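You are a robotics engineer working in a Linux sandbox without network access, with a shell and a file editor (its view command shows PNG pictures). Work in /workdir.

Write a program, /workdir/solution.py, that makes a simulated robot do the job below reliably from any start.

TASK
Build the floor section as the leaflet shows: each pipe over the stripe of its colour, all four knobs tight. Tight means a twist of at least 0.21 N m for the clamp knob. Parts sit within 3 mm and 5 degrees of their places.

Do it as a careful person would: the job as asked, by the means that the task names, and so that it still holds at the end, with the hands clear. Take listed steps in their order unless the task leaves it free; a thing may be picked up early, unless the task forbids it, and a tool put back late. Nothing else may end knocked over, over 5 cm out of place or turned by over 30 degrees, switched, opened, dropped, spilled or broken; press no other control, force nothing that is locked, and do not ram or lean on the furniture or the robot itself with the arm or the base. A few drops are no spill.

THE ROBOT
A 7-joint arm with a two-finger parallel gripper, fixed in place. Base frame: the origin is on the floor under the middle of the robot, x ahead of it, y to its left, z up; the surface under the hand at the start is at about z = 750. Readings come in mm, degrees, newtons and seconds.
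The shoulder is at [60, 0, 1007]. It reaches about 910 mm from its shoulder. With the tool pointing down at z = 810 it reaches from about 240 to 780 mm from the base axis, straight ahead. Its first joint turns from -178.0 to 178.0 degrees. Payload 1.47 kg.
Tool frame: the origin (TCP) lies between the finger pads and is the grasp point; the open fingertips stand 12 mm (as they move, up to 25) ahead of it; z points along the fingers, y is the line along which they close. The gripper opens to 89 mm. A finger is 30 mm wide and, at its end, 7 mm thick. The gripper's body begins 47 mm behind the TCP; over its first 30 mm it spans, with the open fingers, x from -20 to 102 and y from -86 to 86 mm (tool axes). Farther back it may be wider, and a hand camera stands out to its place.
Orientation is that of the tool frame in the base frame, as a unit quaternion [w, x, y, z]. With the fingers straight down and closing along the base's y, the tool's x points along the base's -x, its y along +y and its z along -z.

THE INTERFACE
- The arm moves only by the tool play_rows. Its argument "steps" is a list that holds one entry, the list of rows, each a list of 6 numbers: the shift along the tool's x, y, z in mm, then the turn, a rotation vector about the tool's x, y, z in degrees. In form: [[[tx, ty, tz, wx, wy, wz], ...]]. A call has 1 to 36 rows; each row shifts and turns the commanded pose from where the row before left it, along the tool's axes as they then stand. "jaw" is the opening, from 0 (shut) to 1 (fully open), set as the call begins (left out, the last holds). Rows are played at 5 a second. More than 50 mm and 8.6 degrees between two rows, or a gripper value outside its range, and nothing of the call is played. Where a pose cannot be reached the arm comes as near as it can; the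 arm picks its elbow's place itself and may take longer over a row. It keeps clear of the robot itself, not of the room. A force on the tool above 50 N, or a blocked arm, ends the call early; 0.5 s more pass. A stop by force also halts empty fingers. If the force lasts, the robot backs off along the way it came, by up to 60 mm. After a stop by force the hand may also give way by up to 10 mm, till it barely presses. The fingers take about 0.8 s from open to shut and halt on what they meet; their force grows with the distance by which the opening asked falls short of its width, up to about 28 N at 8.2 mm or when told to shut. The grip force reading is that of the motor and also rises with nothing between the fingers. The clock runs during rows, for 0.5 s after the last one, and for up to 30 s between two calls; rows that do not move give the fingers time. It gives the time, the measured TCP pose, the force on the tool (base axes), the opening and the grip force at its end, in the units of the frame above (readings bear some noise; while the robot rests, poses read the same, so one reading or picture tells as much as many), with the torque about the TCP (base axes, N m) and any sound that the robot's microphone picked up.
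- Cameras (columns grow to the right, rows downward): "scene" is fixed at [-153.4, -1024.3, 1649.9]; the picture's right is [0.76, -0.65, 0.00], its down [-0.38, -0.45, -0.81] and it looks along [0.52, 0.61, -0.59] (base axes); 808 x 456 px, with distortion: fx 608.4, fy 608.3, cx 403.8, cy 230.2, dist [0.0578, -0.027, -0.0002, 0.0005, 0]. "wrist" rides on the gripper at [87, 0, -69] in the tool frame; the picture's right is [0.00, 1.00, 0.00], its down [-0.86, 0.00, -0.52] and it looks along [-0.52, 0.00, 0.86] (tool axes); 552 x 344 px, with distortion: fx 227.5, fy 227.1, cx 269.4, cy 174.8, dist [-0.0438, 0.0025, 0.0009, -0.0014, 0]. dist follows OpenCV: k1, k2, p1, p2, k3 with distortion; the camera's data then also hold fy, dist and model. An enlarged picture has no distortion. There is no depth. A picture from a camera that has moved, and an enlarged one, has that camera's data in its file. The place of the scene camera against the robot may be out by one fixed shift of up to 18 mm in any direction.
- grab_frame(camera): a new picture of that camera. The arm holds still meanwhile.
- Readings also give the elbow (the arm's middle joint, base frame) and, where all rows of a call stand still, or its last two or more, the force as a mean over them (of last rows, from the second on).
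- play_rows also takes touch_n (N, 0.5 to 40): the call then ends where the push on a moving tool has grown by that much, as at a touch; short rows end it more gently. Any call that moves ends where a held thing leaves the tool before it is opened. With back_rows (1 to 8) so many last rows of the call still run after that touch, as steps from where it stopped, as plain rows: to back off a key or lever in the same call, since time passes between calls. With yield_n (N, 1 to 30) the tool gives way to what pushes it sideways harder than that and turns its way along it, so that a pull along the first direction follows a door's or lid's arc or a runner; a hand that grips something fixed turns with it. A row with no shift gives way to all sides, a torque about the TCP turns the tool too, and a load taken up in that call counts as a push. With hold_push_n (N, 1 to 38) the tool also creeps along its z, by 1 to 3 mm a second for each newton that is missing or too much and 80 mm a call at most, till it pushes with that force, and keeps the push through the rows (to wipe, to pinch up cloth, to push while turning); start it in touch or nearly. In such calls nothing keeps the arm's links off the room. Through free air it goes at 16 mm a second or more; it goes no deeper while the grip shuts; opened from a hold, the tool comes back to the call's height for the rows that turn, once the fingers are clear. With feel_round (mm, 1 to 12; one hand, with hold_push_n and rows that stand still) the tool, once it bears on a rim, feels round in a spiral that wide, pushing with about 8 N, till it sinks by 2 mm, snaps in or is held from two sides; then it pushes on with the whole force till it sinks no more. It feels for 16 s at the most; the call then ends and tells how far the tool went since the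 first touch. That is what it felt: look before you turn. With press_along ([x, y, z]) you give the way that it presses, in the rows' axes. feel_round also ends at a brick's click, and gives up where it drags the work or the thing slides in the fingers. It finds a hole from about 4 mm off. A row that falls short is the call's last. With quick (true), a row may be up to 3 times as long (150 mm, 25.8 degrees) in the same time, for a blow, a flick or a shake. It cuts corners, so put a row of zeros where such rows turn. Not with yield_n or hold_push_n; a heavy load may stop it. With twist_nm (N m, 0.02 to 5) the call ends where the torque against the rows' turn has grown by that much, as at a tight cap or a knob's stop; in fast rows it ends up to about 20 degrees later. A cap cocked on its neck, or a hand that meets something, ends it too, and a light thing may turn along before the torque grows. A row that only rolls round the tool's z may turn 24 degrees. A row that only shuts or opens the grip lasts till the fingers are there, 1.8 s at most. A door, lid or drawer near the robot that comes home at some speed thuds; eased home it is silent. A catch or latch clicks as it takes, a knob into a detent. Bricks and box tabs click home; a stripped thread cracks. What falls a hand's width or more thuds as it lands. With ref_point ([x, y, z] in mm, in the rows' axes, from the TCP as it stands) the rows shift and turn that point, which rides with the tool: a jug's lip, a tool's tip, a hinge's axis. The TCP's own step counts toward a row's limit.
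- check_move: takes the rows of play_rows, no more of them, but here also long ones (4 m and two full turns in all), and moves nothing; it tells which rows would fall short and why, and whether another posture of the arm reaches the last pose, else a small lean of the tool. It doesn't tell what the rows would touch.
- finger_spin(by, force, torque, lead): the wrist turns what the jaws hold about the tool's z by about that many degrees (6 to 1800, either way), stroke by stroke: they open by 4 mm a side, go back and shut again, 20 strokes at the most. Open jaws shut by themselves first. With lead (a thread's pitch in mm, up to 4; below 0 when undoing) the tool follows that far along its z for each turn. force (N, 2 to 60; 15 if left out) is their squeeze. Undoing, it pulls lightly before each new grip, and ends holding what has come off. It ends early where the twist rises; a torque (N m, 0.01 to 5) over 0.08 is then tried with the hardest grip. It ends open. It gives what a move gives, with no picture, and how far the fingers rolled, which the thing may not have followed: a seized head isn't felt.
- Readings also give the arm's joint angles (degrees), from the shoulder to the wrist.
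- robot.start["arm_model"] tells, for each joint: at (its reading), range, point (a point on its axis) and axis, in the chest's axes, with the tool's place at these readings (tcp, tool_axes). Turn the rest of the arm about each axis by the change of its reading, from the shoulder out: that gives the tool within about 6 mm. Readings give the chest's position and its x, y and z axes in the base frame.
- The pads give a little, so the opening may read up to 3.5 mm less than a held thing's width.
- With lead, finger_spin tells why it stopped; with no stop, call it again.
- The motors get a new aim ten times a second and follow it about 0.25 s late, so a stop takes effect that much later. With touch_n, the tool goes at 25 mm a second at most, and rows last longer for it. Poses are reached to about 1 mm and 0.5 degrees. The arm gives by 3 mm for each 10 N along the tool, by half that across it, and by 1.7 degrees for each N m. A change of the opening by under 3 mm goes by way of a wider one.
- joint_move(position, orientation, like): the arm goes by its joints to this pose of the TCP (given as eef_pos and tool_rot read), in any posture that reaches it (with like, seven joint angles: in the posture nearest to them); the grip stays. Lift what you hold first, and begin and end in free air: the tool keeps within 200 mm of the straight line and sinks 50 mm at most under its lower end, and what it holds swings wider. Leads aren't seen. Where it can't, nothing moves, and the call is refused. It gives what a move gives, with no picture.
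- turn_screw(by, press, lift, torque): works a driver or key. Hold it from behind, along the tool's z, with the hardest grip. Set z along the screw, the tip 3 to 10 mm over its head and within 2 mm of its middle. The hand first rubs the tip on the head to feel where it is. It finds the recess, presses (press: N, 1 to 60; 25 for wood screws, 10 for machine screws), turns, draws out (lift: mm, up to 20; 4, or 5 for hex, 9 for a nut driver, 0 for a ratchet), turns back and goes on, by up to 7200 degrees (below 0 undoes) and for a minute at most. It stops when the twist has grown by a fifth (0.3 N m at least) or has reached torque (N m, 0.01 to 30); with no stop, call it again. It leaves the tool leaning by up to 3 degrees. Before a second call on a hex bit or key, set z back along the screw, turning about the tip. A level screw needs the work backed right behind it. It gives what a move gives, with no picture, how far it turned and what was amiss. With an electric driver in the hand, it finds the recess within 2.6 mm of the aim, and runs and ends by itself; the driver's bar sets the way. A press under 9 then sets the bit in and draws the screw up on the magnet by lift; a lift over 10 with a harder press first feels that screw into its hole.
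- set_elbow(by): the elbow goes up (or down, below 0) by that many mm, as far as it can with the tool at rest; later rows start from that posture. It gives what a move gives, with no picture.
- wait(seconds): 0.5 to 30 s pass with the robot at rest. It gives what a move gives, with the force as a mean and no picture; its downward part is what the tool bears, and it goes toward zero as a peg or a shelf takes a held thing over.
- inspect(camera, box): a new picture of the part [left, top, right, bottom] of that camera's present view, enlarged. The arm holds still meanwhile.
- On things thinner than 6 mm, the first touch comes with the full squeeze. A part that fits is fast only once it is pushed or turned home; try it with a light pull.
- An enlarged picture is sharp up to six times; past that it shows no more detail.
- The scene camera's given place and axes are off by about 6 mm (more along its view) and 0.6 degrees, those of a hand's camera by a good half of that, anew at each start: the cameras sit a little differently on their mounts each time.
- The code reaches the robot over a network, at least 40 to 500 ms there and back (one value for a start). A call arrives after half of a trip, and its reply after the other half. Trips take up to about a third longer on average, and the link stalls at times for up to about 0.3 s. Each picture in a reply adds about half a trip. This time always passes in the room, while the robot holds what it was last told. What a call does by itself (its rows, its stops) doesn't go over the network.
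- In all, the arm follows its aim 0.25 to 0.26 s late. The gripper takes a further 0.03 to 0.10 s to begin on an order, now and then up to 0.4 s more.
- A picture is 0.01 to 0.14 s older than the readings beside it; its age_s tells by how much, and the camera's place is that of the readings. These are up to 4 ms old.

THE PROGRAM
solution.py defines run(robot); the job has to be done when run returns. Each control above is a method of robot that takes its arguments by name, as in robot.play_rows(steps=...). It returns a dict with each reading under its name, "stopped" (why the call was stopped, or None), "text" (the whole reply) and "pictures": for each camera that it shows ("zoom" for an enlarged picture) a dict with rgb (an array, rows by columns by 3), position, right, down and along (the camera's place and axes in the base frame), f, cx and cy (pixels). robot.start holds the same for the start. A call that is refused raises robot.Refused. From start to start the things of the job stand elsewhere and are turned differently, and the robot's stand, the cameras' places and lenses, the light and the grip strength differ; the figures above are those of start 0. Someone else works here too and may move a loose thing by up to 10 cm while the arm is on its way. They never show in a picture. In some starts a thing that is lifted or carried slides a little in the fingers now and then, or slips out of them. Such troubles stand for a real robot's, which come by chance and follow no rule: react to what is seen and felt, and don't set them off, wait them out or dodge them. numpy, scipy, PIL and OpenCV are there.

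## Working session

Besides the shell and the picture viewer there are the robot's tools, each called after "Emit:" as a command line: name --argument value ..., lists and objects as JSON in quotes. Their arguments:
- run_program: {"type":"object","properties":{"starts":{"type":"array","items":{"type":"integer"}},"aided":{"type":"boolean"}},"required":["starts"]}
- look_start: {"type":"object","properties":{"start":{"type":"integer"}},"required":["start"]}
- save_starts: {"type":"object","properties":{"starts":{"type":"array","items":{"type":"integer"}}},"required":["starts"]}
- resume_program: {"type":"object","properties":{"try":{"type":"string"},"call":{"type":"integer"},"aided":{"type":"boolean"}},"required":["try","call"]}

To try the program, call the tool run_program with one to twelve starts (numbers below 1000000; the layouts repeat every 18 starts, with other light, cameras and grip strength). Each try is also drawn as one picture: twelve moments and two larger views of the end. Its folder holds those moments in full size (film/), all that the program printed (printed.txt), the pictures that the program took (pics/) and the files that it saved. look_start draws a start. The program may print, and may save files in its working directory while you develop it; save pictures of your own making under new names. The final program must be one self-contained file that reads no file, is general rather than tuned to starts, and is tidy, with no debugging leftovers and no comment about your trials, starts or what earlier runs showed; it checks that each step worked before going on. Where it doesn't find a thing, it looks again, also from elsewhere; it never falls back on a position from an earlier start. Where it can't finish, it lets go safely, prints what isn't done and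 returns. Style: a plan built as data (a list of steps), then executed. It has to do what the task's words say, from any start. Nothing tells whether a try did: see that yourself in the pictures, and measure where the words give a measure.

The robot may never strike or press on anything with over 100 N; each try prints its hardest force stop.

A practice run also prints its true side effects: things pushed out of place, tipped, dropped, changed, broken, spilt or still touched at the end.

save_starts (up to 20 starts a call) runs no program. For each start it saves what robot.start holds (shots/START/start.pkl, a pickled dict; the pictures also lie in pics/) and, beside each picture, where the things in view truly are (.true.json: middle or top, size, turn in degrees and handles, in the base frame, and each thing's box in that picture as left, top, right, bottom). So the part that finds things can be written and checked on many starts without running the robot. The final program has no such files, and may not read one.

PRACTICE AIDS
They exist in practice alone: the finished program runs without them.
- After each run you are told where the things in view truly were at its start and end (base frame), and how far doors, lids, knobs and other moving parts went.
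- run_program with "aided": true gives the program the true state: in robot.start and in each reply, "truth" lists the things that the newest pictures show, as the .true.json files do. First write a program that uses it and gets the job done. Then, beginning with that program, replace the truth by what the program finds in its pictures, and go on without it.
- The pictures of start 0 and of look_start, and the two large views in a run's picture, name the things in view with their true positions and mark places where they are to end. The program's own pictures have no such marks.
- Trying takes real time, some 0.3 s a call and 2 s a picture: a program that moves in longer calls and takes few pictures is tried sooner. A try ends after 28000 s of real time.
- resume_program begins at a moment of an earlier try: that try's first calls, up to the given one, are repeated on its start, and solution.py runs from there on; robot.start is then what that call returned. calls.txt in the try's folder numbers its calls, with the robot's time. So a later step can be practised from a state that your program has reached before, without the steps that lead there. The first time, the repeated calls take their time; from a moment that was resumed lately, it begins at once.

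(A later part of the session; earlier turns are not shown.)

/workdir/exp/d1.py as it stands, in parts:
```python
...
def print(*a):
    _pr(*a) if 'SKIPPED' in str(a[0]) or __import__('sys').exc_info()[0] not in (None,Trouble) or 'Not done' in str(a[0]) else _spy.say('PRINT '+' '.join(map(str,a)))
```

```bash
cd /workdir; cat exp/log.py exp/drop.py exp/nospin.py exp/d1.py exp/rep.py exp/rv.py; ls runs/021_start18; ls runs/021_start18/pics | head
```

```text
# ---- development logging
import re, time as _time, pickle as _pickle
np.set_printoptions(suppress=True,linewidth=200,precision=1)
_STD=('clock','eef_pos','tool_rot','force','moment','opening','grasp_force','joint angles','elbow','chest position','chest axes',"joints allow a turn about the tool's z of",'mean force')
class _Spy:
    def __init__(s,robot): s.r=robot; s.start=robot.start; s.Refused=robot.Refused; s.n=0; s.pic=0; s.clock=0; s.truth=None; s.f=open('log.txt','w'); s.b=None; s.state={}
    def __getattr__(s,name):
        def call(**k):
            s.n+=1
            try: r=getattr(s.r,name)(**k)
            except s.Refused as e:
                s.say(f'REFUSED {name} {e}'); raise
            s.clock=r.get('clock',s.clock)
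            if name=='inspect':
                s.pic+=1; s.truth=r.get('truth'); b=s.b; sc=b.scene
                P=lambda ps:[(p.kind.name,p.pose.copy()) for p in ps]
                s.state[s.n]=dict(eef=b.arm.pose[:3,3].copy(),op=b.arm.opening,mount=b.rig.mount,err=b.rig.mount_error,base=None if sc.base is None else sc.base.copy(),floor=sc.floor,colour=sc.table_colour,
                    leaflet=[(x.pose,x.half) for x in sc.leaflet],loose=P(sc.loose),built=P(sc.built.values()),fixtures=[(x.pose,x.half) for x in sc.fixtures],taken=[(x.pose,x.half) for x in sc.taken],missed=list(sc.missed),outline=sc.table_outline,held=P([b.rig.held] if b.rig.held else []),truth=s.truth)
                _pickle.dump(s.state,open('state.pkl','wb'))
            else:
                extra=[l.replace("the force on the tool changed by as much as was asked; the commanded pose now lies on the row's line, as far along as the tool got",'TOUCH') for l in r['text'].split('\n') if l.split(':')[0] not in _STD and 'stops so far' not in l and not l.startswith('truth')]
                o={a:b for a,b in k.items() if a not in('steps','position','orientation','like')}
                s.f.write(f"   #{s.n} t{s.clock:.0f} {name} {len(k['steps'][0]) if 'steps' in k else ''} {o} {r['eef_pos']} F{r['force']} op{r['opening']} g{r['grasp_force']} {str(extra or '')[:400]}\n"); s.f.flush()
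            return r
        return call
    def say(s,t): s.f.write(f'#{s.n} t{s.clock:.0f} {t}\n'); s.f.flush()
_spy=None
def _tw(T): return np.r_[T[:3,3],turn_of(T[:3,:3])]
def _wrap(cls,name,fmt,always=False):
    old=getattr(cls,name)
    def new(self,*a,**k):
        before=_spy.b and _spy.b.rig.held; r=None; ok=False
        if always: self.debug=None
        try:
            r=old(self,*a,**k); ok=True
            return r
        finally:
            if ok or (always and self.debug):
                _spy.before=before
                try: _spy.say(f'{name} '+fmt(self,r,*a,**k))
                except Exception as e: _spy.say(f'{name} logfail {e!r}')
    setattr(cls,name,new)
_print=print
def print(*a):
    import sys,traceback
    e=sys.exc_info()[1]
    if e is not None and not isinstance(e,(Trouble,_spy.Refused)): _spy.say('CRASH '+traceback.format_exc()); _print('CRASH',traceback.format_exc()[-400:])
    _spy.say('PRINT '+' '.join(map(str,a)))
    if not str(a[0]).endswith(': done'): _print(f'#{_spy.n} t{_spy.clock:.0f}',*a)
def _parts(ps): return ' | '.join(f'{p.kind.name} {p.pose[:3,3]} y{yaw_of(p.pose):.0f} t{math.degrees(math.acos(np.clip(p.pose[2,2],-1,1))):.0f} {p.fit.support if hasattr(p,"fit") else -1:.2f}'+_true(p.kind,p.pose) for p in ps)
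_rev=Scene.review
def _review(s,views,chart):
    before=list(s.loose); built=set(s.built); t=_time.process_time(); _rev(s,views,chart)
    _spy.say(f'review {len(views)} views at {np.add(chart.low,chart.high)/2} r{(chart.high[0]-chart.low[0])/2:.0f} {_time.process_time()-t:.0f}s GONE {[(p.kind.name,p.pose[:3,3].round().tolist()) for p in before if p not in s.loose]} UNBUILT {[x.name for x in built-set(s.built)]} NEW {_parts([p for p in s.loose if p not in before])} MISSING {[k.name for k in KIT if s.missing(k)]}')
Scene.review=_review
def _true(kind,P):
    T=[t for t in _spy.truth or [] if t['name'].endswith(kind.name)]
    if not T: return ''
    t=min(T,key=lambda t:length(P[:3,3]-t['centre'])); return f" TRUE-est {t['centre']-P[:3,3]} tilt {t['tilt']}"
def _hold(s,r,*a):
    still,slid,moved=s.debug; H=_spy.before.pose; T=s.arm.pose
    f=lambda F:f'{F.support:.2f} {(inverse(T)@F.pose)[:3,3]-H[:3,3]} r{turn_of((inverse(T)@F.pose)[:3,:3]@H[:3,:3].T)[1]:.1f}'
    return f'{_spy.before.kind.name} still {f(still)} slid {f(slid)} {"MOVED" if moved else ""}'+_true(_spy.before.kind,T@H)
_wrap(Surveyor,'take_stock',lambda s,r,v:f'fixtures {len(s.scene.fixtures)} '+re.sub(' TRUE[^|]*',' ',_parts(s.scene.loose)))
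_wrap(Builder,'aim_at',lambda s,r,m:f'{m.part.kind.name} sup {s.debug.support:.2f} n {s.debug.count}',True)
_wrap(Scene,'seat_fit',lambda s,r,st,v,*a:f'{st.name} views {len(v)} sup {r.support:.2f} n {r.count} d {_tw(inverse(s.base@st.seat)@r.pose)[[0,1,5]]}')
_sd=Builder.set_down
def _s2(s,spot): _spy.say(f'set_down at {_tw(spot)} tool {s.arm.chain.polar(spot@inverse(s.rig.held.pose))}'); _sd(s,spot)
Builder.set_down=_s2
_wrap(Surveyor,'calibrate_camera',lambda s,r,o:f'{s.rig.mount_error.round(2).tolist()} base {_tw(s.scene.base)}')
_wrap(Surveyor,'track_base',lambda s,r,*a,**k:f'{r} {np.r_[s.scene.base[:2,3],yaw_of(s.scene.base)].round(2).tolist()}')
_wrap(Builder,'take',lambda s,r,m:f'{m.part.kind.name} at {_tw(m.part.pose)} cost {m.cost:.1f} held {_tw(s.rig.held.pose)}'+_true(m.part.kind,m.part.pose))
_wrap(Builder,'check_hold',_hold,True)
_wrap(Arm,'home_in',lambda s,r,g:f'{_tw(inverse(g)@s.pose).round(2).tolist()} aim {_tw(inverse(g)@s.aim)}')
_peck=Builder.peck
def _p(s,g,k):
    if k is DOWEL: _spy.say(f'mark {s.debug[0].support:.2f} n {s.debug[0].count} {(s.debug[0].pose-s.debug[1])[:2,3]}')
    return _peck(s,g,k)
Builder.peck=_p
Builder.note=lambda s,t:_spy.say(t)
_init=Builder.__init__
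def _i(s,r): _init(s,r); _spy.b=s; s.failures=(Exception,)
Builder.__init__=_i
_run=run
def run(robot):
    global _spy
    _spy=_Spy(robot); t=_time.process_time()
    _run(_spy)
    _print('calls',_spy.n,'pics',_spy.pic,'clock',_spy.clock,'cpu',round(_time.process_time()-t))

# ---- practice harness: lets go of a part at a random row of its carry
import random as _random
_drop={'plan':{},'left':None,'rng':None}
_play=Arm.play
def _dplay(s,poses,opening=None,**o):
    b=_spy.b
    if b and b.rig.held and _drop['left'] is not None and not o and opening is None:
        if _drop['left']<len(poses):
            k=_drop['left']; _drop['left']=None; r=_drop['rng']
            if k>0 and not _play(s,poses[:k]): return False
            here=s.aim; low=apply(here,b.planner.load)[:,2].min()-b.scene.floor
            amount=min(1,low/80)*(3 if max(b.rig.held.kind.size)>100 else 12)
            _play(s,between(here,here@frame(rotation=turn([r.uniform(-12,12)*min(1,low/80),r.uniform(-amount,amount),0])),9))
            _play(s,[s.aim]*4,min(89,s.opening+r.choice([3.2,5,12])))
            _play(s,between(s.aim,shifted(here,UP*25),12)+[shifted(here,UP*25)]*2,0)
            s.lately=shifted(here,[r.gauss(0,35),r.gauss(0,35),0])
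            _spy.say(f'DROPPED {b.rig.held.kind.name} from {(here@b.rig.held.pose)[:3,3]}')
            s.stopped='harness: the held thing left the tool'
            return False
        _drop['left']-=len(poses)
    return _play(s,poses,opening,**o)
Arm.play=_dplay
_take=Builder.take
def _dtake(s,move):
    if _drop['rng'] is None: _drop['rng']=_random.Random(str(s.rig.robot.start['eef_pos'])+str(s.rig.focal)+_SEED)
    _drop['left']=None; r=_drop['rng']; step=_drop.get('step')
    if step and step.name not in _drop['plan'] and move.part.kind is step.kind:
        _drop['plan'][step.name]=1
        if r.random()<_CHANCE(step):
            try: n=len(s.planner.route(s.planner.raised(move.grip.on(move.part.pose)),s.planner.raised(move.target@move.grip.pose)))
            except Trouble: n=6
            _drop['left']=r.randint(4,7+n)
    _take(s,move)
Builder.take=_dtake
_fit=Builder.fit
def _dfit(s,step):
    _drop['step']=step
    try: return _fit(s,step)
    finally: _drop['left']=None
Builder.fit=_dfit
_exec=Builder.execute
def _dexec(s,plan):
    for _ in range(_SKIP+1):
        _exec(s,plan)
        if not s.undone(plan): break
        print('SKIPPED',s.undone(plan)[0].name); s.passed.add(s.undone(plan)[0])
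Builder.execute=_dexec

_plan=leaflet_plan
def leaflet_plan(): return [s for s in _plan() if s.action!='tighten']
Builder.screw_down=lambda s:(s.let_go(),True)[1]

_SEED='b'; _SKIP=1; ATTEMPTS=7
_CHANCE=lambda step: {DOWEL:0.2,JOIST:0.25,GUARD:0.3,BATTEN:0.25,KNOB:0.25}.get(step.kind,0.25)
_pr=print
def print(*a):
    _pr(*a) if 'SKIPPED' in str(a[0]) or __import__('sys').exc_info()[0] not in (None,Trouble) or 'Not done' in str(a[0]) else _spy.say('PRINT '+' '.join(map(str,a)))
import sys,glob,pickle,json,re,types
sys.path.insert(0,'/workdir/exp')
from vis0 import load
exec(''.join(open(f).read() for f in sorted(glob.glob(__import__("os").environ.get("SRC","/workdir/src")+"/*.py"))))
np.set_printoptions(suppress=True,linewidth=200,precision=1)
K={k.name:k for k in KIT}; PLAN=leaflet_plan()
def vec(s): return np.array([float(x) for x in re.findall(r'-?\d+\.?\d*(?:e-?\d+)?',s)])
def tw(v): return frame(v[:3],turn(v[3:]))
def wt(T): return np.r_[T[:3,3],turn_of(T[:3,:3])]
class Run:
    def __init__(s,name):
        s.dir='/workdir/runs/'+name; s.st=pickle.load(open(s.dir+'/state.pkl','rb'))
        s.F=dict(zip(sorted(s.st),sorted(glob.glob(s.dir+'/pics/*zoom.png') or glob.glob('/workdir/data/'+name+'/*zoom.png')))); s.log=open(s.dir+'/log.txt').read()
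    def calls(s,what): return [(int(n),r) for n,r in re.findall(r'^#(\d+) t\d+ '+what+' (.*)',s.log,re.M)]
    def held(s,n):
        h=s.st[n]['held']; return Part(K[h[0][0]],h[0][1]) if h else None
    def view(s,n,bare=True,err=None):
        S=s.st[n]; p=load(s.F[n]); tool=frame(S['eef'],camera_axes(p)@S['mount'][:3,:3].T)
        v=View(dict(p,position=apply(tool,CAMERA)),S['err'] if err is None else err); v.tool=tool; v.rgb=p['rgb']; v.op=S['op']
        if bare:
            for low,high in finger_blocks(S['op']): v.blank(apply(tool,corners(np.subtract(low,1.5),np.add(high,1.5))))
            if s.held(n): v.blank(apply(tool,s.held(n).box(3).corners))
        return v
    def scene(s,n):
        S=s.st[n]; sc=Scene(np.array([60.,0,1007])); sc.base,sc.floor,sc.table_colour=S['base'],S['floor'],S['colour']
        sc.leaflet=[Box(p,-h,h) for p,h in S['leaflet']]
        sc.loose=[Part(K[k],p) for k,p in S['loose'] if k in K]; sc.built={st:Part(K[k],p) for k,p in S['built'] for st in [min((x for x in PLAN if x.kind is K[k] and x.action=='fit'),key=lambda x:apart(x.seat,p))]}
        sc.fixtures=[Box(p,-h,h) for p,h in S.get('fixtures',[])]; sc.missed=S.get('missed',[]); sc.taken=[Box(p,-h,h) for p,h in S.get('taken',[])]
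        first=next((s.st[k] for k in sorted(s.st) if s.st[k]['loose']),None)
        if first: sc.table_outline=ConvexHull(np.vstack([K[k].box(p).corners[:,:2] for k,p in first['loose'] if k in K])).equations
        if S.get('outline') is not None: sc.table_outline=S['outline']
        return sc
    def truth(s,n,name=''): return [t for t in s.st[n]['truth'] or [] if name in t['name']]
def draw(v,look,pose,col,img=None,screens=()):
    img=v.rgb.copy() if img is None else img
    pts=look.visible(v,pose,screens)[0]
    for u in v.project(apply(pose,pts)): cv2.circle(img,tuple(np.round(u*16).astype(int)),14,col,-1,cv2.LINE_AA,4)
    return img
def sheet(ims,cols=3,scale=.85,out='/workdir/pics/m.png'):
    ims=[cv2.resize(cv2.copyMakeBorder(i[:347,:552],0,max(0,347-i.shape[0]),0,max(0,552-i.shape[1]),0),None,fx=scale,fy=scale,interpolation=cv2.INTER_AREA) for i in ims]
    while len(ims)%cols: ims.append(0*ims[0])
    cv2.imwrite(out,np.vstack([np.hstack(ims[i:i+cols]) for i in range(0,len(ims),cols)])[...,::-1])
if __name__=='__main__':
    R=Run(sys.argv[1]); ims=[]
    for n in sys.argv[4:]:
        im=R.view(int(n)).rgb.copy(); cv2.putText(im,n,(4,18),0,.6,(255,0,0),2); ims.append(im)
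    sheet(ims,int(sys.argv[2]),float(sys.argv[3]))
# replays a review: RUN call [n views]
exec(open('/workdir/exp/rep.py').read().split("if __name__")[0])
import time
def desc(p): return f'{p.kind.name} {p.pose[:3,3]} y{yaw_of(p.pose):.0f} t{math.degrees(math.acos(np.clip(p.pose[2,2],-1,1))):.0f} '+(f'{p.fit.support:.2f} n{p.fit.count}' if hasattr(p,'fit') else '')
def setup(name,n):
    R=Run(name); m=re.search(rf'^#{n} t\d+ review (\d+) views at \[(.*?)\] r(\d+)',R.log,re.M)
    ns=[k for k in sorted(R.st) if k<=n][-(int(m[1]) if m else 5):]; sc=R.scene(ns[-1]); views=[R.view(k) for k in ns]
    c,r=(vec(m[2]),float(m[3])) if m else (np.mean([v.ground(v.centre,765)[:2] for v in views],axis=0),170)
    return R,sc,views,Chart(views,c-r,c+r,sc.leaflet)
def paint(views,sc,before=()):
    ims=[]
    for v in views:
        im=v.rgb.copy()
        for p in sc.loose: draw(v,p.look(),p.pose,(0,255,255) if p in before else (0,255,0),im)
        ims.append(im)
    return ims
if __name__=='__main__':
    ims=[]
    for n in sys.argv[2:]:
        R,sc,views,chart=setup(sys.argv[1],int(n)); before=list(sc.loose); print('missing',[k.name for k in KIT if sc.missing(k)]); t=time.time()
        sc.review(views,chart); print(f'{time.time()-t:.0f}s gone',[desc(p) for p in before if p not in sc.loose],'new',[desc(p) for p in sc.loose if p not in before],'missing',[k.name for k in KIT if sc.missing(k)])
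        ims+=paint(views,sc,before)[:6]; ims+=[0*ims[0]]*(-len(ims)%3)
    sheet(ims,3,.95)
calls.txt
film
film.png
log.txt
pics
printed.txt
solution.py
state.pkl
000_scene.json
000_scene.png
000_wrist.json
000_wrist.png
005_zoom.json
005_zoom.png
008_zoom.json
008_zoom.png
011_zoom.json
011_zoom.png
```

```bash
cd /workdir; for s in 18 22 27; do echo "=== $s"; grep -E "PRINT|DROPPED|review|CRASH|set_down" runs/021_start$s/log.txt | grep -v ": done" | cut -c1-330 | head -48; done
```

```text
=== 18
#136 t230 DROPPED dowel from [517.4 275.6 872.5]
#136 t230 PRINT fit dowel 4: harness: the held thing left the tool
#147 t248 review 5 views at [557.9 195.9] r248 2s GONE [('joist', [643.0, 258.0, 781.0])] UNBUILT [] NEW joist [570.7 260.3 781.5] y169 t0 0.93 TRUE-est [ 0.3 -0.3 -0.5] tilt 0 | dowel [751.9 328.5 780.4] y108 t90 1.00 TRUE-est [  8.1   3.5 -10.4] tilt 0 MISSING []
#157 t266 review 5 views at [751.9 328.5] r165 1s GONE [] UNBUILT [] NEW  MISSING ['dowel']
#167 t283 review 5 views at [442.2 423.3] r248 2s GONE [] UNBUILT [] NEW dowel [195.1 315.6 770. ] y-1 t0 0.61 TRUE-est [296.9 131.4   0. ] tilt 0 MISSING []
#179 t304 review 5 views at [195.1 315.6] r165 2s GONE [] UNBUILT [] NEW  MISSING ['dowel']
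#232 t385 review 5 views at [560.3  42.4] r210 2s GONE [] UNBUILT [] NEW dowel [364.7  95.6 779.5] y-0 t89 0.79 TRUE-est [133.3 -23.6  -1.5] tilt 0 MISSING []
#243 t404 review 5 views at [364.7  95.6] r165 2s GONE [] UNBUILT [] NEW  MISSING ['dowel']
#254 t424 review 5 views at [ 575.9 -137.2] r210 2s GONE [] UNBUILT [] NEW dowel [ 368.8 -169.   782.6] y178 t89 0.60 TRUE-est [139.2 116.   -4.6] tilt 0 MISSING []
#266 t444 review 5 views at [ 368.8 -169. ] r165 2s GONE [] UNBUILT [] NEW  MISSING ['dowel']
#305 t498 review 17 views at [515.  -37.3] r365 2s GONE [] UNBUILT [] NEW dowel [250.  221.6 770.2] y-121 t2 0.96 TRUE-est [272.   45.4  47.8] tilt 90 MISSING []
#319 t528 review 5 views at [250.  221.6] r248 3s GONE [] UNBUILT [] NEW  MISSING ['dowel']
#319 t528 PRINT fit dowel 6: the part is not where it was seen before
#330 t549 review 5 views at [560.7  42.3] r210 2s GONE [] UNBUILT [] NEW dowel [366.1  95.6 780.6] y0 t89 0.67 TRUE-est [131.9 -23.6  -2.6] tilt 0 MISSING []
#341 t569 review 5 views at [366.1  95.6] r165 2s GONE [] UNBUILT [] NEW  MISSING ['dowel']
#352 t589 review 5 views at [ 575.8 -137.3] r210 3s GONE [] UNBUILT [] NEW  MISSING ['dowel']
#394 t636 review 19 views at [515.  -37.3] r365 6s GONE [] UNBUILT [] NEW dowel [ 245.7 -675.6  770.6] y-173 t4 0.74 TRUE-est [392.3 508.6   7.4] tilt 0 MISSING []
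#407 t670 review 5 views at [ 245.7 -675.6] r165 2s GONE [] UNBUILT [] NEW dowel [ 415.3 -643.1  770. ] y-179 t0 0.71 TRUE-est [222.7 476.1   8. ] tilt 0 MISSING []
#417 t689 review 5 views at [ 415.3 -643.1] r165 2s GONE [] UNBUILT [] NEW  MISSING ['dowel']
#417 t689 PRINT fit dowel 6: no such part is to be seen
#429 t712 review 5 views at [560.8  42.4] r210 3s GONE [] UNBUILT [] NEW dowel [366.9 -31.5 780.1] y1 t89 0.66 TRUE-est [141.1 -21.5  -2.1] tilt 0 MISSING []
#440 t732 review 5 views at [366.9 -31.5] r165 2s GONE [] UNBUILT [] NEW  MISSING ['dowel']
#451 t751 review 5 views at [ 576.1 -137.3] r210 2s GONE [] UNBUILT [] NEW  MISSING ['dowel']
#489 t798 review 18 views at [515.  -37.3] r365 6s GONE [] UNBUILT [] NEW dowel [ 241.8 -248.7  770.2] y-124 t6 0.71 TRUE-est [266.2 195.7   7.8] tilt 0 MISSING []
#499 t821 review 5 views at [ 241.8 -248.7] r165 2s GONE [] UNBUILT [] NEW  MISSING ['dowel']
#499 t821 PRINT fit dowel 6: no such part is to be seen
#510 t842 review 5 views at [560.7  42.4] r210 2s GONE [] UNBUILT [] NEW dowel [365.6  95.4 780.4] y-0 t89 0.61 TRUE-est [132.4 -23.4  -2.4] tilt 0 MISSING []
#521 t861 review 5 views at [365.6  95.4] r165 2s GONE [] UNBUILT [] NEW  MISSING ['dowel']
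#532 t882 review 5 views at [ 575.8 -137.2] r210 3s GONE [] UNBUILT [] NEW  MISSING ['dowel']
#571 t937 review 17 views at [515.  -37.5] r365 5s GONE [] UNBUILT [] NEW dowel [185.3 552.1 769.7] y-112 t2 0.76 TRUE-est [ 336.7 -285.1   48.3] tilt 90 MISSING []
#582 t961 review 5 views at [185.3 552.1] r165 2s GONE [] UNBUILT [] NEW dowel [200.4 377.4 770. ] y163 t0 0.64 TRUE-est [ 321.6 -110.4   48. ] tilt 90 MISSING []
#594 t981 review 5 views at [200.4 377.4] r165 2s GONE [] UNBUILT [] NEW  MISSING ['dowel']
#594 t981 PRINT fit dowel 6: no such part is to be seen
#605 t1002 review 5 views at [560.7  42.5] r210 2s GONE [] UNBUILT [] NEW dowel [366.8 -34.7 780.1] y1 t90 0.62 TRUE-est [141.2 -18.3  -2.1] tilt 0 MISSING []
#616 t1021 review 5 views at [366.8 -34.7] r165 2s GONE [] UNBUILT [] NEW  MISSING ['dowel']
#627 t1041 review 5 views at [ 576.1 -137.3] r210 2s GONE [] UNBUILT [] NEW dowel [368.3 -61.9 780.7] y179 t89 0.67 TRUE-est [139.7   8.9  -2.7] tilt 0 MISSING []
#639 t1062 review 5 views at [368.3 -61.9] r165 2s GONE [] UNBUILT [] NEW dowel [482.5  86.1 780.8] y-85 t90 0.63 TRUE-est [ 15.5 -14.1  -2.8] tilt 0 MISSING []
#649 t1080 review 5 views at [482.5  86.1] r165 2s GONE [] UNBUILT [] NEW  MISSING ['dowel']
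#691 t1127 review 19 views at [515.  -37.7] r365 6s GONE [] UNBUILT [] NEW  MISSING ['dowel']
#691 t1127 PRINT fit dowel 6: no such part is to be seen
#701 t1150 review 5 views at [560.9  42.4] r210 2s GONE [] UNBUILT [] NEW  MISSING ['dowel']
#711 t1168 review 5 views at [ 575.9 -137.2] r210 2s GONE [] UNBUILT [] NEW  MISSING ['dowel']
#751 t1220 review 18 views at [515.  -37.4] r365 6s GONE [] UNBUILT [] NEW dowel [ 273.8 -680.3  754.8] y158 t90 0.65 TRUE-est [364.2 513.3  23.2] tilt 0 MISSING []
#763 t1250 review 5 views at [ 273.8 -680.3] r165 3s GONE [] UNBUILT [] NEW dowel [ 246.2 -550.3  770. ] y103 t5 0.65 TRUE-est [391.8 383.3   8. ] tilt 0 MISSING []
#775 t1270 review 5 views at [ 246.2 -550.3] r165 3s GONE [] UNBUILT [] NEW dowel [ 287.3 -384.   769.8] y96 t5 0.72 TRUE-est [220.7 331.    8.2] tilt 0 MISSING []
#786 t1290 review 5 views at [ 287.3 -384. ] r165 2s GONE [] UNBUILT [] NEW  MISSING ['dowel']
#786 t1290 PRINT fit dowel 6: no such part is to be seen
#797 t1311 review 5 views at [560.6  42.4] r210 3s GONE [] UNBUILT [] NEW  MISSING ['dowel']
=== 22
#69 t133 review 5 views at [295.8  55.2] r262 1s GONE [] UNBUILT [] NEW blue pipe [295.8  54.5 765.9] y90 t0 0.95 TRUE-est [0.2 0.5 0.1] tilt 0 MISSING []
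#169 t274 DROPPED dowel from [397.4 391.3 871. ]
#169 t274 PRINT fit dowel 5: harness: the held thing left the tool
#180 t292 review 5 views at [369.1 408.5] r247 3s GONE [] UNBUILT [] NEW dowel [399.2 412.7 755. ] y-3 t90 0.83 TRUE-est [-0.2  0.3  0. ] tilt 90 MISSING []
#191 t311 review 5 views at [399.2 412.7] r165 2s GONE [] UNBUILT [] NEW dowel [399.2 412.6 755. ] y-3 t90 0.79 TRUE-est [-0.2  0.4  0. ] tilt 90 MISSING []
#214 t346 CRASH Traceback (most recent call last):
#214 t346 PRINT fit dowel 6: OpenCV(4.12.0) /io/opencv/modules/calib3d/src/calibration_base.cpp:131: error: (-2:Unspecified error) in function 'void cv::Rodrigues(cv::InputArray, cv::OutputArray, cv::OutputArray)'
#214 t346 CRASH Traceback (most recent call last):
#214 t346 PRINT fit dowel 6: OpenCV(4.12.0) /io/opencv/modules/calib3d/src/calibration_base.cpp:131: error: (-2:Unspecified error) in function 'void cv::Rodrigues(cv::InputArray, cv::OutputArray, cv::OutputArray)'
#214 t346 CRASH Traceback (most recent call last):
#214 t346 PRINT fit dowel 6: OpenCV(4.12.0) /io/opencv/modules/calib3d/src/calibration_base.cpp:131: error: (-2:Unspecified error) in function 'void cv::Rodrigues(cv::InputArray, cv::OutputArray, cv::OutputArray)'
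#214 t346 CRASH Traceback (most recent call last):
#214 t346 PRINT fit dowel 6: OpenCV(4.12.0) /io/opencv/modules/calib3d/src/calibration_base.cpp:131: error: (-2:Unspecified error) in function 'void cv::Rodrigues(cv::InputArray, cv::OutputArray, cv::OutputArray)'
#214 t346 CRASH Traceback (most recent call last):
#214 t346 PRINT fit dowel 6: OpenCV(4.12.0) /io/opencv/modules/calib3d/src/calibration_base.cpp:131: error: (-2:Unspecified error) in function 'void cv::Rodrigues(cv::InputArray, cv::OutputArray, cv::OutputArray)'
#214 t346 CRASH Traceback (most recent call last):
#214 t346 PRINT fit dowel 6: OpenCV(4.12.0) /io/opencv/modules/calib3d/src/calibration_base.cpp:131: error: (-2:Unspecified error) in function 'void cv::Rodrigues(cv::InputArray, cv::OutputArray, cv::OutputArray)'
#214 t346 CRASH Traceback (most recent call last):
#214 t346 PRINT fit dowel 6: OpenCV(4.12.0) /io/opencv/modules/calib3d/src/calibration_base.cpp:131: error: (-2:Unspecified error) in function 'void cv::Rodrigues(cv::InputArray, cv::OutputArray, cv::OutputArray)'
#214 t346 PRINT SKIPPED dowel 6
#289 t456 DROPPED red pipe from [296.  -84.1 905.2]
#289 t456 PRINT fit red pipe 1: harness: the held thing left the tool
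#301 t476 review 5 views at [ 295.1 -123.1] r248 3s GONE [] UNBUILT [] NEW  MISSING ['red pipe']
#311 t494 review 5 views at [205.3 -45.4] r248 4s GONE [] UNBUILT [] NEW  MISSING ['red pipe']
#322 t514 review 5 views at [427.3 154.2] r210 2s GONE [] UNBUILT [] NEW  MISSING ['red pipe']
#333 t533 review 5 views at [427.7 -25.7] r210 2s GONE [] UNBUILT [] NEW  MISSING ['red pipe']
#373 t586 review 17 views at [515.  74.] r365 7s GONE [] UNBUILT [] NEW  MISSING ['red pipe']
#373 t586 PRINT fit red pipe 1: no such part is to be seen
#384 t609 review 5 views at [426.6 154. ] r210 2s GONE [] UNBUILT [] NEW  MISSING ['red pipe']
#395 t627 review 5 views at [427.9 -25.8] r210 2s GONE [] UNBUILT [] NEW red pipe [242.2 -96.5 758.2] y127 t0 0.74 TRUE-est [-5.2 16.5  8.8] tilt 173 MISSING []
#405 t645 review 5 views at [242.2 -96.5] r262 3s GONE [] UNBUILT [] NEW red pipe [237.1 -80.6 769.4] y131 t5 0.69 TRUE-est [-0.1  0.6 -2.4] tilt 173 MISSING []
#533 t846 DROPPED batten from [ 413.2 -164.6  894.8]
#533 t846 PRINT fit batten 2: harness: the held thing left the tool
#545 t866 review 5 views at [ 356.9 -163.2] r247 2s GONE [] UNBUILT [] NEW batten [ 416.1 -153.5  759.2] y172 t0 0.94 TRUE-est [-0.1  0.5 -0.2] tilt 0 MISSING []
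#575 t919 DROPPED knob from [320.4 293.9 835.4]
#575 t919 PRINT fit knob 1: harness: the held thing left the tool
#588 t940 review 5 views at [303.2 287.5] r248 6s GONE [] UNBUILT [] NEW  MISSING ['knob']
#598 t960 review 5 views at [320.6 293.9] r247 12s GONE [] UNBUILT ['guard 3', 'blue pipe 1', 'guard 1', 'guard 2'] NEW knob [446.4 102.8 792.7] y81 t82 0.64 | guard [426.9  68.2 832.2] y0 t0 -1.00 TRUE-est [ 0.1 -3.2 -0.2] tilt 0 | guard [429.  -56.8 832.2] y1 t0 -1.00 TRUE-est [-1.  -4.2 -0.2] tilt 0 | guard [419.7 126.7 832.9
#608 t988 review 5 views at [446.4 102.8] r165 11s GONE [('guard', [420.0, 127.0, 833.0])] UNBUILT [] NEW guard [431.    3.1 830.4] y-89 t22 0.75 TRUE-est [-4.  61.9  1.6] tilt 0 | knob [609.7 -26.6 781.2] y-89 t120 0.71 MISSING ['blue pipe']
#620 t1016 review 5 views at [431.    3.1] r165 5s GONE [] UNBUILT [] NEW guard [475.4   3.2 779.5] y90 t12 0.71 TRUE-est [-48.4  61.8  52.5] tilt 0 MISSING ['blue pipe']
#631 t1038 review 5 views at [609.7 -26.6] r165 10s GONE [('guard', [475.0, 3.0, 779.0])] UNBUILT [] NEW guard [512.1   0.9 785.4] y90 t0 0.63 TRUE-est [-84.1 -61.9  46.6] tilt 0 MISSING ['blue pipe', 'knob']
#642 t1064 review 5 views at [512.1   0.9] r165 11s GONE [] UNBUILT [] NEW guard [434.6   2.2 795.2] y91 t61 0.83 TRUE-est [-7.6 62.8 36.8] tilt 0 | knob [460.8 141.  792.8] y150 t175 0.70 MISSING ['blue pipe']
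#653 t1091 review 5 views at [434.6   2.2] r165 12s GONE [('knob', [461.0, 141.0, 793.0])] UNBUILT [] NEW guard [433.2   3.5 842.6] y-89 t50 0.60 TRUE-est [ -6.2  61.5 -10.6] tilt 0 | knob [598.2  97.5 815.4] y85 t45 0.67 MISSING ['blue pipe']
#663 t1118 review 5 views at [598.2  97.5] r165 9s GONE [] UNBUILT [] NEW  MISSING ['blue pipe', 'knob']
#674 t1144 review 5 views at [427.2 153.8] r210 9s GONE [('guard', [433.0, 4.0, 843.0])] UNBUILT [] NEW guard [428.4 189.4 848. ] y0 t179 0.69 TRUE-est [ -0.4  -0.4 -16. ] tilt 0 | knob [323.7 330.4 759.8] y168 t180 1.00 MISSING ['blue pipe']
#686 t1170 review 5 views at [428.4 189.4] r165 7s GONE [] UNBUILT [] NEW guard [428.7 189.7 848.4] y0 t180 0.66 TRUE-est [ -0.7  -0.7 -16.4] tilt 0 MISSING ['blue pipe']
#696 t1192 review 5 views at [323.8 330.4] r165 10s GONE [] UNBUILT [] NEW  MISSING ['blue pipe', 'knob']
#708 t1222 review 5 views at [427.8 -26.2] r210 10s GONE [] UNBUILT [] NEW knob [306.8 140.6 786.7] y-0 t129 0.69 MISSING ['blue pipe']
=== 27
#69 t153 DROPPED dowel from [418.6 422.9 855.3]
#69 t153 PRINT fit dowel 1: harness: the held thing left the tool
#80 t173 review 5 views at [427.9 431.2] r248 7s GONE [('knob', [203.0, 269.0, 760.0]), ('dowel', [209.0, 440.0, 770.0])] UNBUILT [] NEW knob [248.2 594.1 779.5] y29 t10 0.79 | dowel [417.8 459.2 755.1] y8 t90 0.98 TRUE-est [-0.8 -0.2 -0.1] tilt 90 | dowel [209.4 440.6 769.7] y114 t4 0.85 TRUE-est [-0.4 -0.6  0.3] tilt 0 MISSING
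#90 t197 review 5 views at [248.2 594.1] r165 5s GONE [] UNBUILT [] NEW  MISSING ['knob']
#102 t223 review 5 views at [417.8 459.2] r165 11s GONE [('joist', [551.0, 398.0, 782.0])] UNBUILT [] NEW joist [550.9 397.4 781.8] y-4 t0 0.68 TRUE-est [ 0.1  0.6 -0.8] tilt 0 | knob [296.5 338.1 792.9] y-89 t56 0.85 | dowel [417.6 459.1 755.1] y-172 t90 0.91 TRUE-est [-0.6 -0.1 -0.1] tilt 90 MISSING []
#112 t251 review 5 views at [550.9 397.4] r197 1s GONE [] UNBUILT [] NEW joist [550.7 397.7 781.8] y176 t0 0.88 TRUE-est [ 0.3  0.3 -0.8] tilt 0 MISSING []
#123 t271 review 5 views at [296.5 338.1] r165 4s GONE [('dowel', [210.0, 440.0, 770.0])] UNBUILT [] NEW knob [202.5 268.6 760.3] y33 t0 0.90 | dowel [208.7 440.3 770.3] y26 t0 0.78 TRUE-est [ 0.3 -0.3 -0.3] tilt 0 MISSING []
#133 t292 review 5 views at [208.7 440.3] r165 1s GONE [] UNBUILT [] NEW dowel [208.9 440.1 770.3] y99 t0 0.99 TRUE-est [ 0.1 -0.1 -0.3] tilt 0 MISSING []
#187 t379 DROPPED dowel from [301.5 609.7 812.4]
#187 t379 PRINT fit dowel 3: harness: the held thing left the tool
#199 t402 review 5 views at [350.2 584. ] r247 3s GONE [] UNBUILT [] NEW dowel [308.2 623.1 755.1] y-33 t90 0.88 TRUE-est [-0.2 -0.1 -0.1] tilt 90 MISSING []
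#211 t425 review 5 views at [308.2 623.1] r165 1s GONE [] UNBUILT [] NEW dowel [308.  622.9 755.1] y-32 t90 0.93 TRUE-est [-0.   0.1 -0.1] tilt 90 MISSING []
#267 t521 PRINT fit dowel 5: there is no clear way for the hand
#268 t523 set_down at [307.9 622.9 755.1  87.3 -25.5 -25.5] tool [652.7  68.6 777.6 -11.2  -9.7 -49.3]
#273 t532 PRINT a view is left out: there is no clear way for the hand
#273 t532 PRINT a view is left out: there is no clear way for the hand
#280 t546 review 3 views at [308.3 621.7] r165 1s GONE [] UNBUILT [] NEW dowel [308.  621.9 755.1] y-33 t90 0.81 TRUE-est [-0.   0.1 -0.1] tilt 90 MISSING []
#307 t597 CRASH Traceback (most recent call last):
#307 t597 PRINT fit dowel 6: OpenCV(4.12.0) /io/opencv/modules/calib3d/src/calibration_base.cpp:131: error: (-2:Unspecified error) in function 'void cv::Rodrigues(cv::InputArray, cv::OutputArray, cv::OutputArray)'
#307 t597 CRASH Traceback (most recent call last):
#307 t597 PRINT fit dowel 6: OpenCV(4.12.0) /io/opencv/modules/calib3d/src/calibration_base.cpp:131: error: (-2:Unspecified error) in function 'void cv::Rodrigues(cv::InputArray, cv::OutputArray, cv::OutputArray)'
#307 t597 CRASH Traceback (most recent call last):
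#307 t597 PRINT fit dowel 6: OpenCV(4.12.0) /io/opencv/modules/calib3d/src/calibration_base.cpp:131: error: (-2:Unspecified error) in function 'void cv::Rodrigues(cv::InputArray, cv::OutputArray, cv::OutputArray)'
#307 t597 CRASH Traceback (most recent call last):
#307 t597 PRINT fit dowel 6: OpenCV(4.12.0) /io/opencv/modules/calib3d/src/calibration_base.cpp:131: error: (-2:Unspecified error) in function 'void cv::Rodrigues(cv::InputArray, cv::OutputArray, cv::OutputArray)'
#307 t597 CRASH Traceback (most recent call last):
#307 t597 PRINT fit dowel 6: OpenCV(4.12.0) /io/opencv/modules/calib3d/src/calibration_base.cpp:131: error: (-2:Unspecified error) in function 'void cv::Rodrigues(cv::InputArray, cv::OutputArray, cv::OutputArray)'
#307 t597 CRASH Traceback (most recent call last):
#307 t597 PRINT fit dowel 6: OpenCV(4.12.0) /io/opencv/modules/calib3d/src/calibration_base.cpp:131: error: (-2:Unspecified error) in function 'void cv::Rodrigues(cv::InputArray, cv::OutputArray, cv::OutputArray)'
#307 t597 CRASH Traceback (most recent call last):
#307 t597 PRINT fit dowel 6: OpenCV(4.12.0) /io/opencv/modules/calib3d/src/calibration_base.cpp:131: error: (-2:Unspecified error) in function 'void cv::Rodrigues(cv::InputArray, cv::OutputArray, cv::OutputArray)'
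#307 t597 PRINT SKIPPED dowel 6
#447 t835 DROPPED guard from [475.2 105.1 901.5]
#447 t835 PRINT fit guard 2: harness: the held thing left the tool
#459 t858 review 5 views at [457.6 104.6] r248 6s GONE [] UNBUILT [] NEW guard [458.3 220.8 788.1] y91 t7 0.66 TRUE-est [ 5.7 51.2 43.9] tilt 0 MISSING []
#469 t880 review 5 views at [458.3 220.8] r165 4s GONE [] UNBUILT [] NEW guard [444.5 158.3 869.1] y92 t96 0.64 TRUE-est [ 74.5 -56.3 -53.1] tilt 90 MISSING []
#480 t903 review 5 views at [444.5 158.3] r165 4s GONE [] UNBUILT [] NEW guard [466.2  86.5 857.5] y-89 t47 0.65 TRUE-est [ 52.8  15.5 -41.5] tilt 90 MISSING []
#490 t924 review 5 views at [466.2  86.5] r165 3s GONE [] UNBUILT [] NEW guard [461.5 195.7 864.8] y92 t87 0.80 TRUE-est [  2.5  76.3 -32.8] tilt 0 MISSING []
#502 t947 review 5 views at [461.5 195.7] r165 4s GONE [] UNBUILT [] NEW guard [494.2 205.4 831.3] y-89 t108 0.75 TRUE-est [-30.2  66.6   0.7] tilt 0 MISSING []
#512 t968 review 5 views at [494.2 205.4] r248 5s GONE [] UNBUILT [] NEW guard [468.2 210.  845.4] y-89 t38 0.66 TRUE-est [ -4.2  62.  -13.4] tilt 0 MISSING []
#522 t990 review 5 views at [468.2 210. ] r165 4s GONE [] UNBUILT [] NEW guard [470.  197.8 849.7] y91 t51 0.62 TRUE-est [ -6.   74.2 -17.7] tilt 0 MISSING []
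#522 t990 PRINT fit guard 2: the hand can't get at the part
#536 t1022 review 5 views at [470.  197.8] r248 4s GONE [] UNBUILT [] NEW  MISSING ['guard']
#536 t1022 PRINT fit guard 2: the part is not where it was seen before
#544 t1045 PRINT fit guard 2: stopped in row 8: the held thing left the tool; the commanded pose is now the measured one
#556 t1066 review 5 views at [ 558.5 -203.6] r248 3s GONE [] UNBUILT [] NEW guard [ 538.4 -281.8  759.5] y24 t0 0.99 TRUE-est [-0.4 -0.2 -0.5] tilt 0 | guard [625.1 -30.4 839.5] y87 t65 0.76 TRUE-est [-106.1  132.4  -23.5] tilt 90 MISSING []
#566 t1087 review 5 views at [625.1 -30.4] r165 3s GONE [] UNBUILT [] NEW guard [621.2 -11.2 833.5] y-93 t106 0.63 TRUE-est [-102.2  113.2  -17.5] tilt 90 MISSING []
#608 t1165 review 5 views at [620.6  -8.7] r248 6s GONE [] UNBUILT ['blue pipe 1', 'guard 1', 'guard 2'] NEW guard [482.   18.1 845.3] y-88 t18 0.69 TRUE-est [ 37.   83.9 -29.3] tilt 90 | guard [463.9 271.8 832.3] y2 t0 -1.00 TRUE-est [ 0.1  0.2 -0.3] tilt 0 | guard [467.6 147.  832.3] y2 t0 -1.00 TRUE-est [ 0.4 -0.  -0.3] tilt 
```

```bash
cd /workdir; cat > exp/sm.py <<'E'
# compact story of a run: python3 exp/sm.py NNN [starts]
import sys,glob,re
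for d in sorted(glob.glob(f'/workdir/runs/{sys.argv[1]}_start*'),key=lambda s:int(s.split('start')[1])):
    if len(sys.argv)>2 and d.split('start')[1] not in sys.argv[2:]: continue
    out=[]; nrev=0; last=None
    for l in open(d+'/log.txt'):
        m=re.match(r'#(\d+) t(\d+) (\w+) (.*)',l)
        if not m: continue
        n,t,w,r=m.groups()
        if w=='review': nrev+=1; continue
        if w=='DROPPED': s='DROP '+re.sub(r'\.\d','',r)
        elif w=='set_down': s='set'
        elif w=='PRINT' and r.endswith(': done'):
            if last is None: continue
            s='OK '+r[4:-6]
        elif w=='PRINT' and 'harness' not in r:
            s=re.sub(r'stopped in row \d+: the held thing left the tool.*','SLIP',r)[:60].replace('the part','part').replace('fit ','')
        else: continue
        if nrev: out.append(f'{nrev}rev'); nrev=0
        if out and out[-1].endswith(s): continue
        out.append(f'#{n} {s}'); last=None if s.startswith('OK') else 1
    print('==',d.split('/')[-1],f't{t}','; '.join(out))
E
python3 exp/sm.py 021 | cut -c1-2200
```

```text
== 021_start18 t3039 #136 DROP dowel from [517 275 872]; 4rev; #199 OK dowel 4; 6rev; #319 dowel 6: part is not where it was seen before; 6rev; #417 dowel 6: no such part is to be seen; 5rev; #499 dowel 6: no such part is to be seen; 6rev; #594 dowel 6: no such part is to be seen; 6rev; #691 dowel 6: no such part is to be seen; 6rev; #786 dowel 6: no such part is to be seen; 4rev; #858 dowel 6: the spot chosen for a new grip is not bare; #858 SKIPPED dowel 6; #879 OK joist 1; #910 DROP joist from [654.   69 923]; 7rev; #1037 OK joist 3; #1047 set; #1047 red pipe 1: there is no clear way for the hand; #1048 set; 1rev; #1073 DROP red pipe from [350 -45 808]; 1rev; #1110 OK red pipe 1; #1182 set; #1208 guard 3: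 part sits 2.0 mm from its place; #1228 OK guard 3; #1534 knob 3: it does not go in; #1535 set; #1662 knob 3: it does not go in; #1663 set; #1697 OK knob 3; #1743 knob 4: the base is not to be made out; #1744 set; #1762 knob 4: the base is not to be made out; #1763 set; #1823 knob 4: the base is not to be made out; #1824 set; #1844 knob 4: the base is not to be made out; #1845 set; #1865 knob 4: the base is not to be made out; #1866 set; #1884 knob 4: the base is not to be made out; #1885 set; #1904 knob 4: the base is not to be made out; #1905 set; #1911 SKIPPED knob 4; #1912 Not done: inspect the section
== 021_start20 t1493 #71 DROP dowel from [452 221 912]; 2rev; #93 dowel 1: OpenCV(4.12.0) /io/opencv/modules/calib3d/src/c; #93 SKIPPED dowel 1; #117 OK dowel 2; #251 DROP joist from [549 307 914]; 1rev; #284 OK joist 2; #334 DROP blue pipe from [335  64.  900]; 1rev; #369 OK blue pipe 1; #423 DROP guard from [ 362 -367  854]; 1rev; #456 OK guard 3; #467 DROP batten from [ 494 -148  901]; 2rev; #510 OK batten 1; #560 DROP knob from [408 354.  849]; 1rev; #589 OK knob 2; #708 knob 3: it does not go in; #709 set; #733 knob 3: part is not to be made out in the fingers; #734 set; #757 OK knob 3; #766 set; #861 knob 4: it does not go in; #862 set; #877 knob 4: part is not to be made out in the fingers; #878 set; #901 OK knob 4; 1rev; #912 The floor section is built.
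== 021_start21 t480 1rev; #127 DROP dowel from [348.  251 880]; 4rev; #194 OK dowel 3; #205 DROP dowel from [480 466 855]; 4rev; #276 OK dowel 4; #276 dowel 5: OpenCV(4.12.0) /io/opencv/modules/calib3d/src/c; #276 SKIPPED dowel 5; #276 dowel 6: OpenCV(4.12.0) /io/opencv/modules/calib3d/src/c; #276 SKIPPED dowel 6; #277 Not done: joist 1, joist 2, joist 3, red pip
== 021_start22 t3027 1rev; #169 DROP dowel from [397 391 871. ]; 2rev; #214 OK dowel 5; #214 dowel 6: OpenCV(4.12.0) /io/opencv/modules/calib3d/src/c; #214 SKIPPED dowel 6; #235 OK joist 1; #289 DROP red pipe from [296.  -84 905]; 5rev; #373 red pipe 1: no such part is to be seen; 3rev; #424 OK red pipe 1; #533 DROP batten from [ 413 -164  894]; 1rev; #564 OK batten 2; #575 DROP knob from [320 293 835]; 16rev; #781 blue pipe 1: no such part is to be seen; 11rev; #934 blue pipe 1: no such part is to be seen; 12rev; #1091 blue pipe 1: no such part is to be seen; 8rev; #1204 blue pipe 1: no such part is to be seen; 12rev; #1363 blue pipe 1: no such part is to be seen; 13rev; #1534 blue pipe 1: no such part is to be seen; #1534 SKIPPED blue pipe 1; #1535 Not done: guard 1, guard 2, guard 3, knob 1,
== 021_start24 t2439 #70 DROP dowel from [318 193 896]; 2rev; #101 dowel 1: SLIP; 2rev; #146 OK dowel 1; #205 DROP dowel from [418 142 912]; 1rev; #239 OK dowel 4; 2rev; #283 dowel 6: the hand can't get at part; 2rev; #305 dowel 6: the hand can't get at part; 7rev; #409 dowel 6: no such part is to be seen; 6rev; #501 dowel 6: no such part is to be seen; 7rev; #607 dowel 6: no such part is to be seen; 4rev; #676 dowel 6: no such part is to be seen; 4rev; #745 dowel 6: no such part is to be seen; #745 SKIPPED dowel 6; 3rev; #783 joist 1: the hand touched something 26 mm above the grip; #801 OK joist 1; #808 joist 2: SLIP; 2rev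; #853 OK joist 2; #908 DROP blue pipe from [362 -10.  900]; 3rev; #961 OK blue pipe 1; #973 DROP guard from [ 422 -262  862]; 4rev; #1026 guard 1: SLIP; 2rev; #1073 OK guard 1; #1093 guard 2: part sits 2.0 mm from its place; #1114 guard 2: part sits 2.2 mm from its place; #1121 guard 2: SLIP; #1127 while getting clear: part sits 3.2 mm from its place; #1140 guard 2: SLIP; #1142 while getting clear: SLIP; #1147 guard 2: part sits 3.2 mm from its place; #1154 guard 2: SLIP; #1160 while getting clear: part sits 4.0 mm from its place; #1178 OK guard 2; #1188 set; #1192 DROP guard from [ 440. -440.  854.]; 4rev; #1247 set; 1rev; #1272 set; 1rev; #1296 set; 1rev; #1320 set; 1rev; #1345 set; 1rev; #1369 set; 1rev; #1384 SKIPPED guard 3; #1385 Not done: batten 1, batten 2, knob 1, knob 2
== 021_start25 t1491 #89 DROP dowel from [301 194 870]; 2rev; #136 OK dowel 2; #220 set; #225 dowel 6: OpenCV(4.12.0) /io/opencv/modules/calib3d/src/c; #225 SKIPPED dowel 6; #246 OK joist 1; #279 set; #307 OK joist 3; #336 DROP blue pipe from [339 379 807]; 1rev; #369 OK blue pipe 1; #423 set; #427 DROP guard from [ 692 -292  844]; 1rev; #464 OK guard 3; #475 DROP batten from [ 461 -148  901]; 5rev; #556 red pipe 1: no such part is to be seen; 3rev; #616 red pipe 1: no such part is to be seen; 4rev; #691 red pipe 1: no such part is to be seen; 3rev; #751 red pipe 1: no such part is to be seen; 3rev; #811 red pipe 1: no such part is to be seen; 4rev; #886 red pipe 1: no such part is to be seen; #886 SKIPPED red pipe 1; #887 Not done: blue pipe 1, guard 1, guard 2, gua
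== 021_start27 t2153 #69 DROP dowel from [418 422 855]; 6rev; #157 OK dowel 1; #187 DROP dowel from [301 609 812]; 2rev; #236 OK dowel 3; #267 dowel 5: there is no clear way for the hand; #268 set; #273 a view is left out: there is no clear way for the hand; 1rev; #307 OK dowel 5; #307 dowel 6: OpenCV(4.12.0) /io/opencv/modules/calib3d/src/c; #307 SKIPPED dowel 6; #328 OK joist 1; #447 DROP guard from [475 105 901]; 7rev; #522 guard 2: the hand can't get at part; 1rev; #536 guard 2: part is not where it was seen before; #544 guard 2: SLIP; 2rev; #588 OK guard 2; 3rev; #630 guard 3: the fingers closed to 0 mm, not to 80; 6rev; #718 blue pipe 1: no such part is to be seen; 4rev; #787 blue pipe 1: no such part is to be seen; 4rev; #860 blue pipe 1: no such part is to be seen; 5rev; #939 blue pipe 1: no such part is to be seen; 5rev; #1017 blue pipe 1: no such part is to be seen; 4rev; #1091 blue pipe 1: no such part is to be seen; #1091 SKIPPED blue pipe 1; #1092 Not done: guard 1, guard 2, guard 3, batten 
== 021_start29 t523 #117 DROP dowel from [358 238 910]; 2rev; #162 OK dowel 3; #196 DROP dowel from [653 139 905]; 5rev; #250 dowel 5: the hand can't get at part; 4rev; #292 dowel 5: the hand can't get at part; #292 dowel 5: OpenCV(4.12.0) /io/opencv/modules/calib3d/src/c; #292 SKIPPED dowel 5; #292 dowel 6: OpenCV(4.12.0) /io/opencv/modules/calib3d/src/c; #292 SKIPPED dowel 6; #293 Not done: joist 1, joist 2, joist 3, red pip
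== 021_start31 t3237 #231 DROP joist from [524 278 896]; 1rev; #262 OK joist 2; #273 DROP joist from [608 355 891]; 2rev; #308 set; 4rev; #397 joist 3: no such part is to be seen; 4rev; #466 joist 3: no such part is to be seen; 3rev; #526 joist 3: no such part is to be seen; 3rev; #585 joist 3: no such part is to be seen; #585 SKIPPED joist 3; #604 OK red pipe 1; #615 DROP blue pipe from [413  37.  900]; 2rev; #658 OK blue pipe 1; #692 DROP guard from [ 464 -281  859]; 4rev; #756 OK guard 2; #758 guard 3: the spot chosen for a new grip is not bare; #767 set; #771 DROP guard from [460.  320.  853]; 1rev; #804 OK guard 3; #855 DROP knob from [370 251 807]; 2rev; #1003 knob 1: it does not go in; #1004 set; #1097 knob 1: it does not go in; #1098 set; #1221 knob 1: it does not go in; #1222 set; #1349 knob 1: it does not go in; #1350 set; #1479 knob 1: it does not go in; #1480 set; #1504 OK knob 1; #1515 DROP knob from [ 520 -350  855]; 4rev; #1575 OK knob 2; #1585 set; 1rev; #1609 set; #1609 knob 3: there is no clear way for the hand; #1610 set; 1rev; #1634 set; #1634 knob 3: there is no clear way for the hand; #1635 set; 1rev; #1659 set; #1659 knob 3: there is no clear way for the hand; #1660 set; 3rev; #1705 set; #1705 knob 3: there is no clear way for the hand; #1706 set; 1rev; #1730 set; #1730 knob 3: there is no clear way for the hand; #1731 set; 2rev; #1765 set; #1765 knob 3: there is no clear way for the hand; #1766 set; 1rev; #1781 SKIPPED knob 3; #1782 Not done: knob 4, inspect the section
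== 021_start32 t1519 1rev; #203 DROP dowel from [462 187 878]; 7rev; #308 dowel 6: no such part is to be seen; 4rev; #379 dowel 6: no such part is to be seen; 4rev; #451 dowel 6: no such part is to be seen; 3rev; #509 dowel 6: no such part is to be seen; 3rev; #569 dowel 6: no such part is to be seen; 4rev; #643 dowel 6: no such part is to be seen; #643 SKIPPED dowel 6; #654 DROP joist from [465 187.  826]; #655 set; 1rev; #693 OK joist 1; 2rev; #766 red pipe 1: the fingers closed to 0 mm, not to 16; #788 red pipe 1: part sits 5.0 mm from its place; #806 red pipe 1: part sits 2.3 mm from its place; #827 red pipe 1: part sits 5.0 mm from its place; #845 red pipe 1: part sits 2.4 mm from its place; #864 red pipe 1: part sits 2.2 mm from its place; #874 red pipe 1: part is not to be made out in the finger; #875 set; #880 SKIPPED red pipe 1; #881 Not done: blue pipe 1, guard 1, guard 2, gua
== 021_start33 t459 #91 DROP dowel from [218 290 855]; 5rev; #171 OK dowel 2; #182 DROP dowel from [499 305 881]; 4rev; #248 OK dowel 3; #268 dowel 5: OpenCV(4.12.0) /io/opencv/modules/calib3d/src/c; #268 SKIPPED dowel 5; #268 dowel 6: OpenCV(4.12.0) /io/opencv/modules/calib3d/src/c; #268 SKIPPED dowel 6; #269 Not done: joist 1, joist 2, joist 3, red pip
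== 021_start35 t1540 #165 DROP dowel from [604.  142 912]; 1rev; #199 OK dowel 5; #301 DROP red pipe from [519  48 900]; #305 OK red pipe 1; #346 guard 1: part sits 2.0 mm from its place; #367 OK guard 1; #389 guard 2: part sits 2.8 mm from its place; #410 OK guard 2; #441 DROP batten from [ 469.  -146  901]; 4rev; #511 red pipe 1: no such part is to be seen; 3rev; #571 red pipe 1: no such part is to be seen; 3rev; #630 red pipe 1: no such part is to be seen; 3rev; #692 red pipe 1: no such part is to be seen; 3rev; #752 red pipe 1: no such part is to be seen; 3rev; #811 red pipe 1: no such part is to be seen; #812 SKIPPED red pipe 1; #815 OK guard 1; 1rev; #945 The floor section is built.
```

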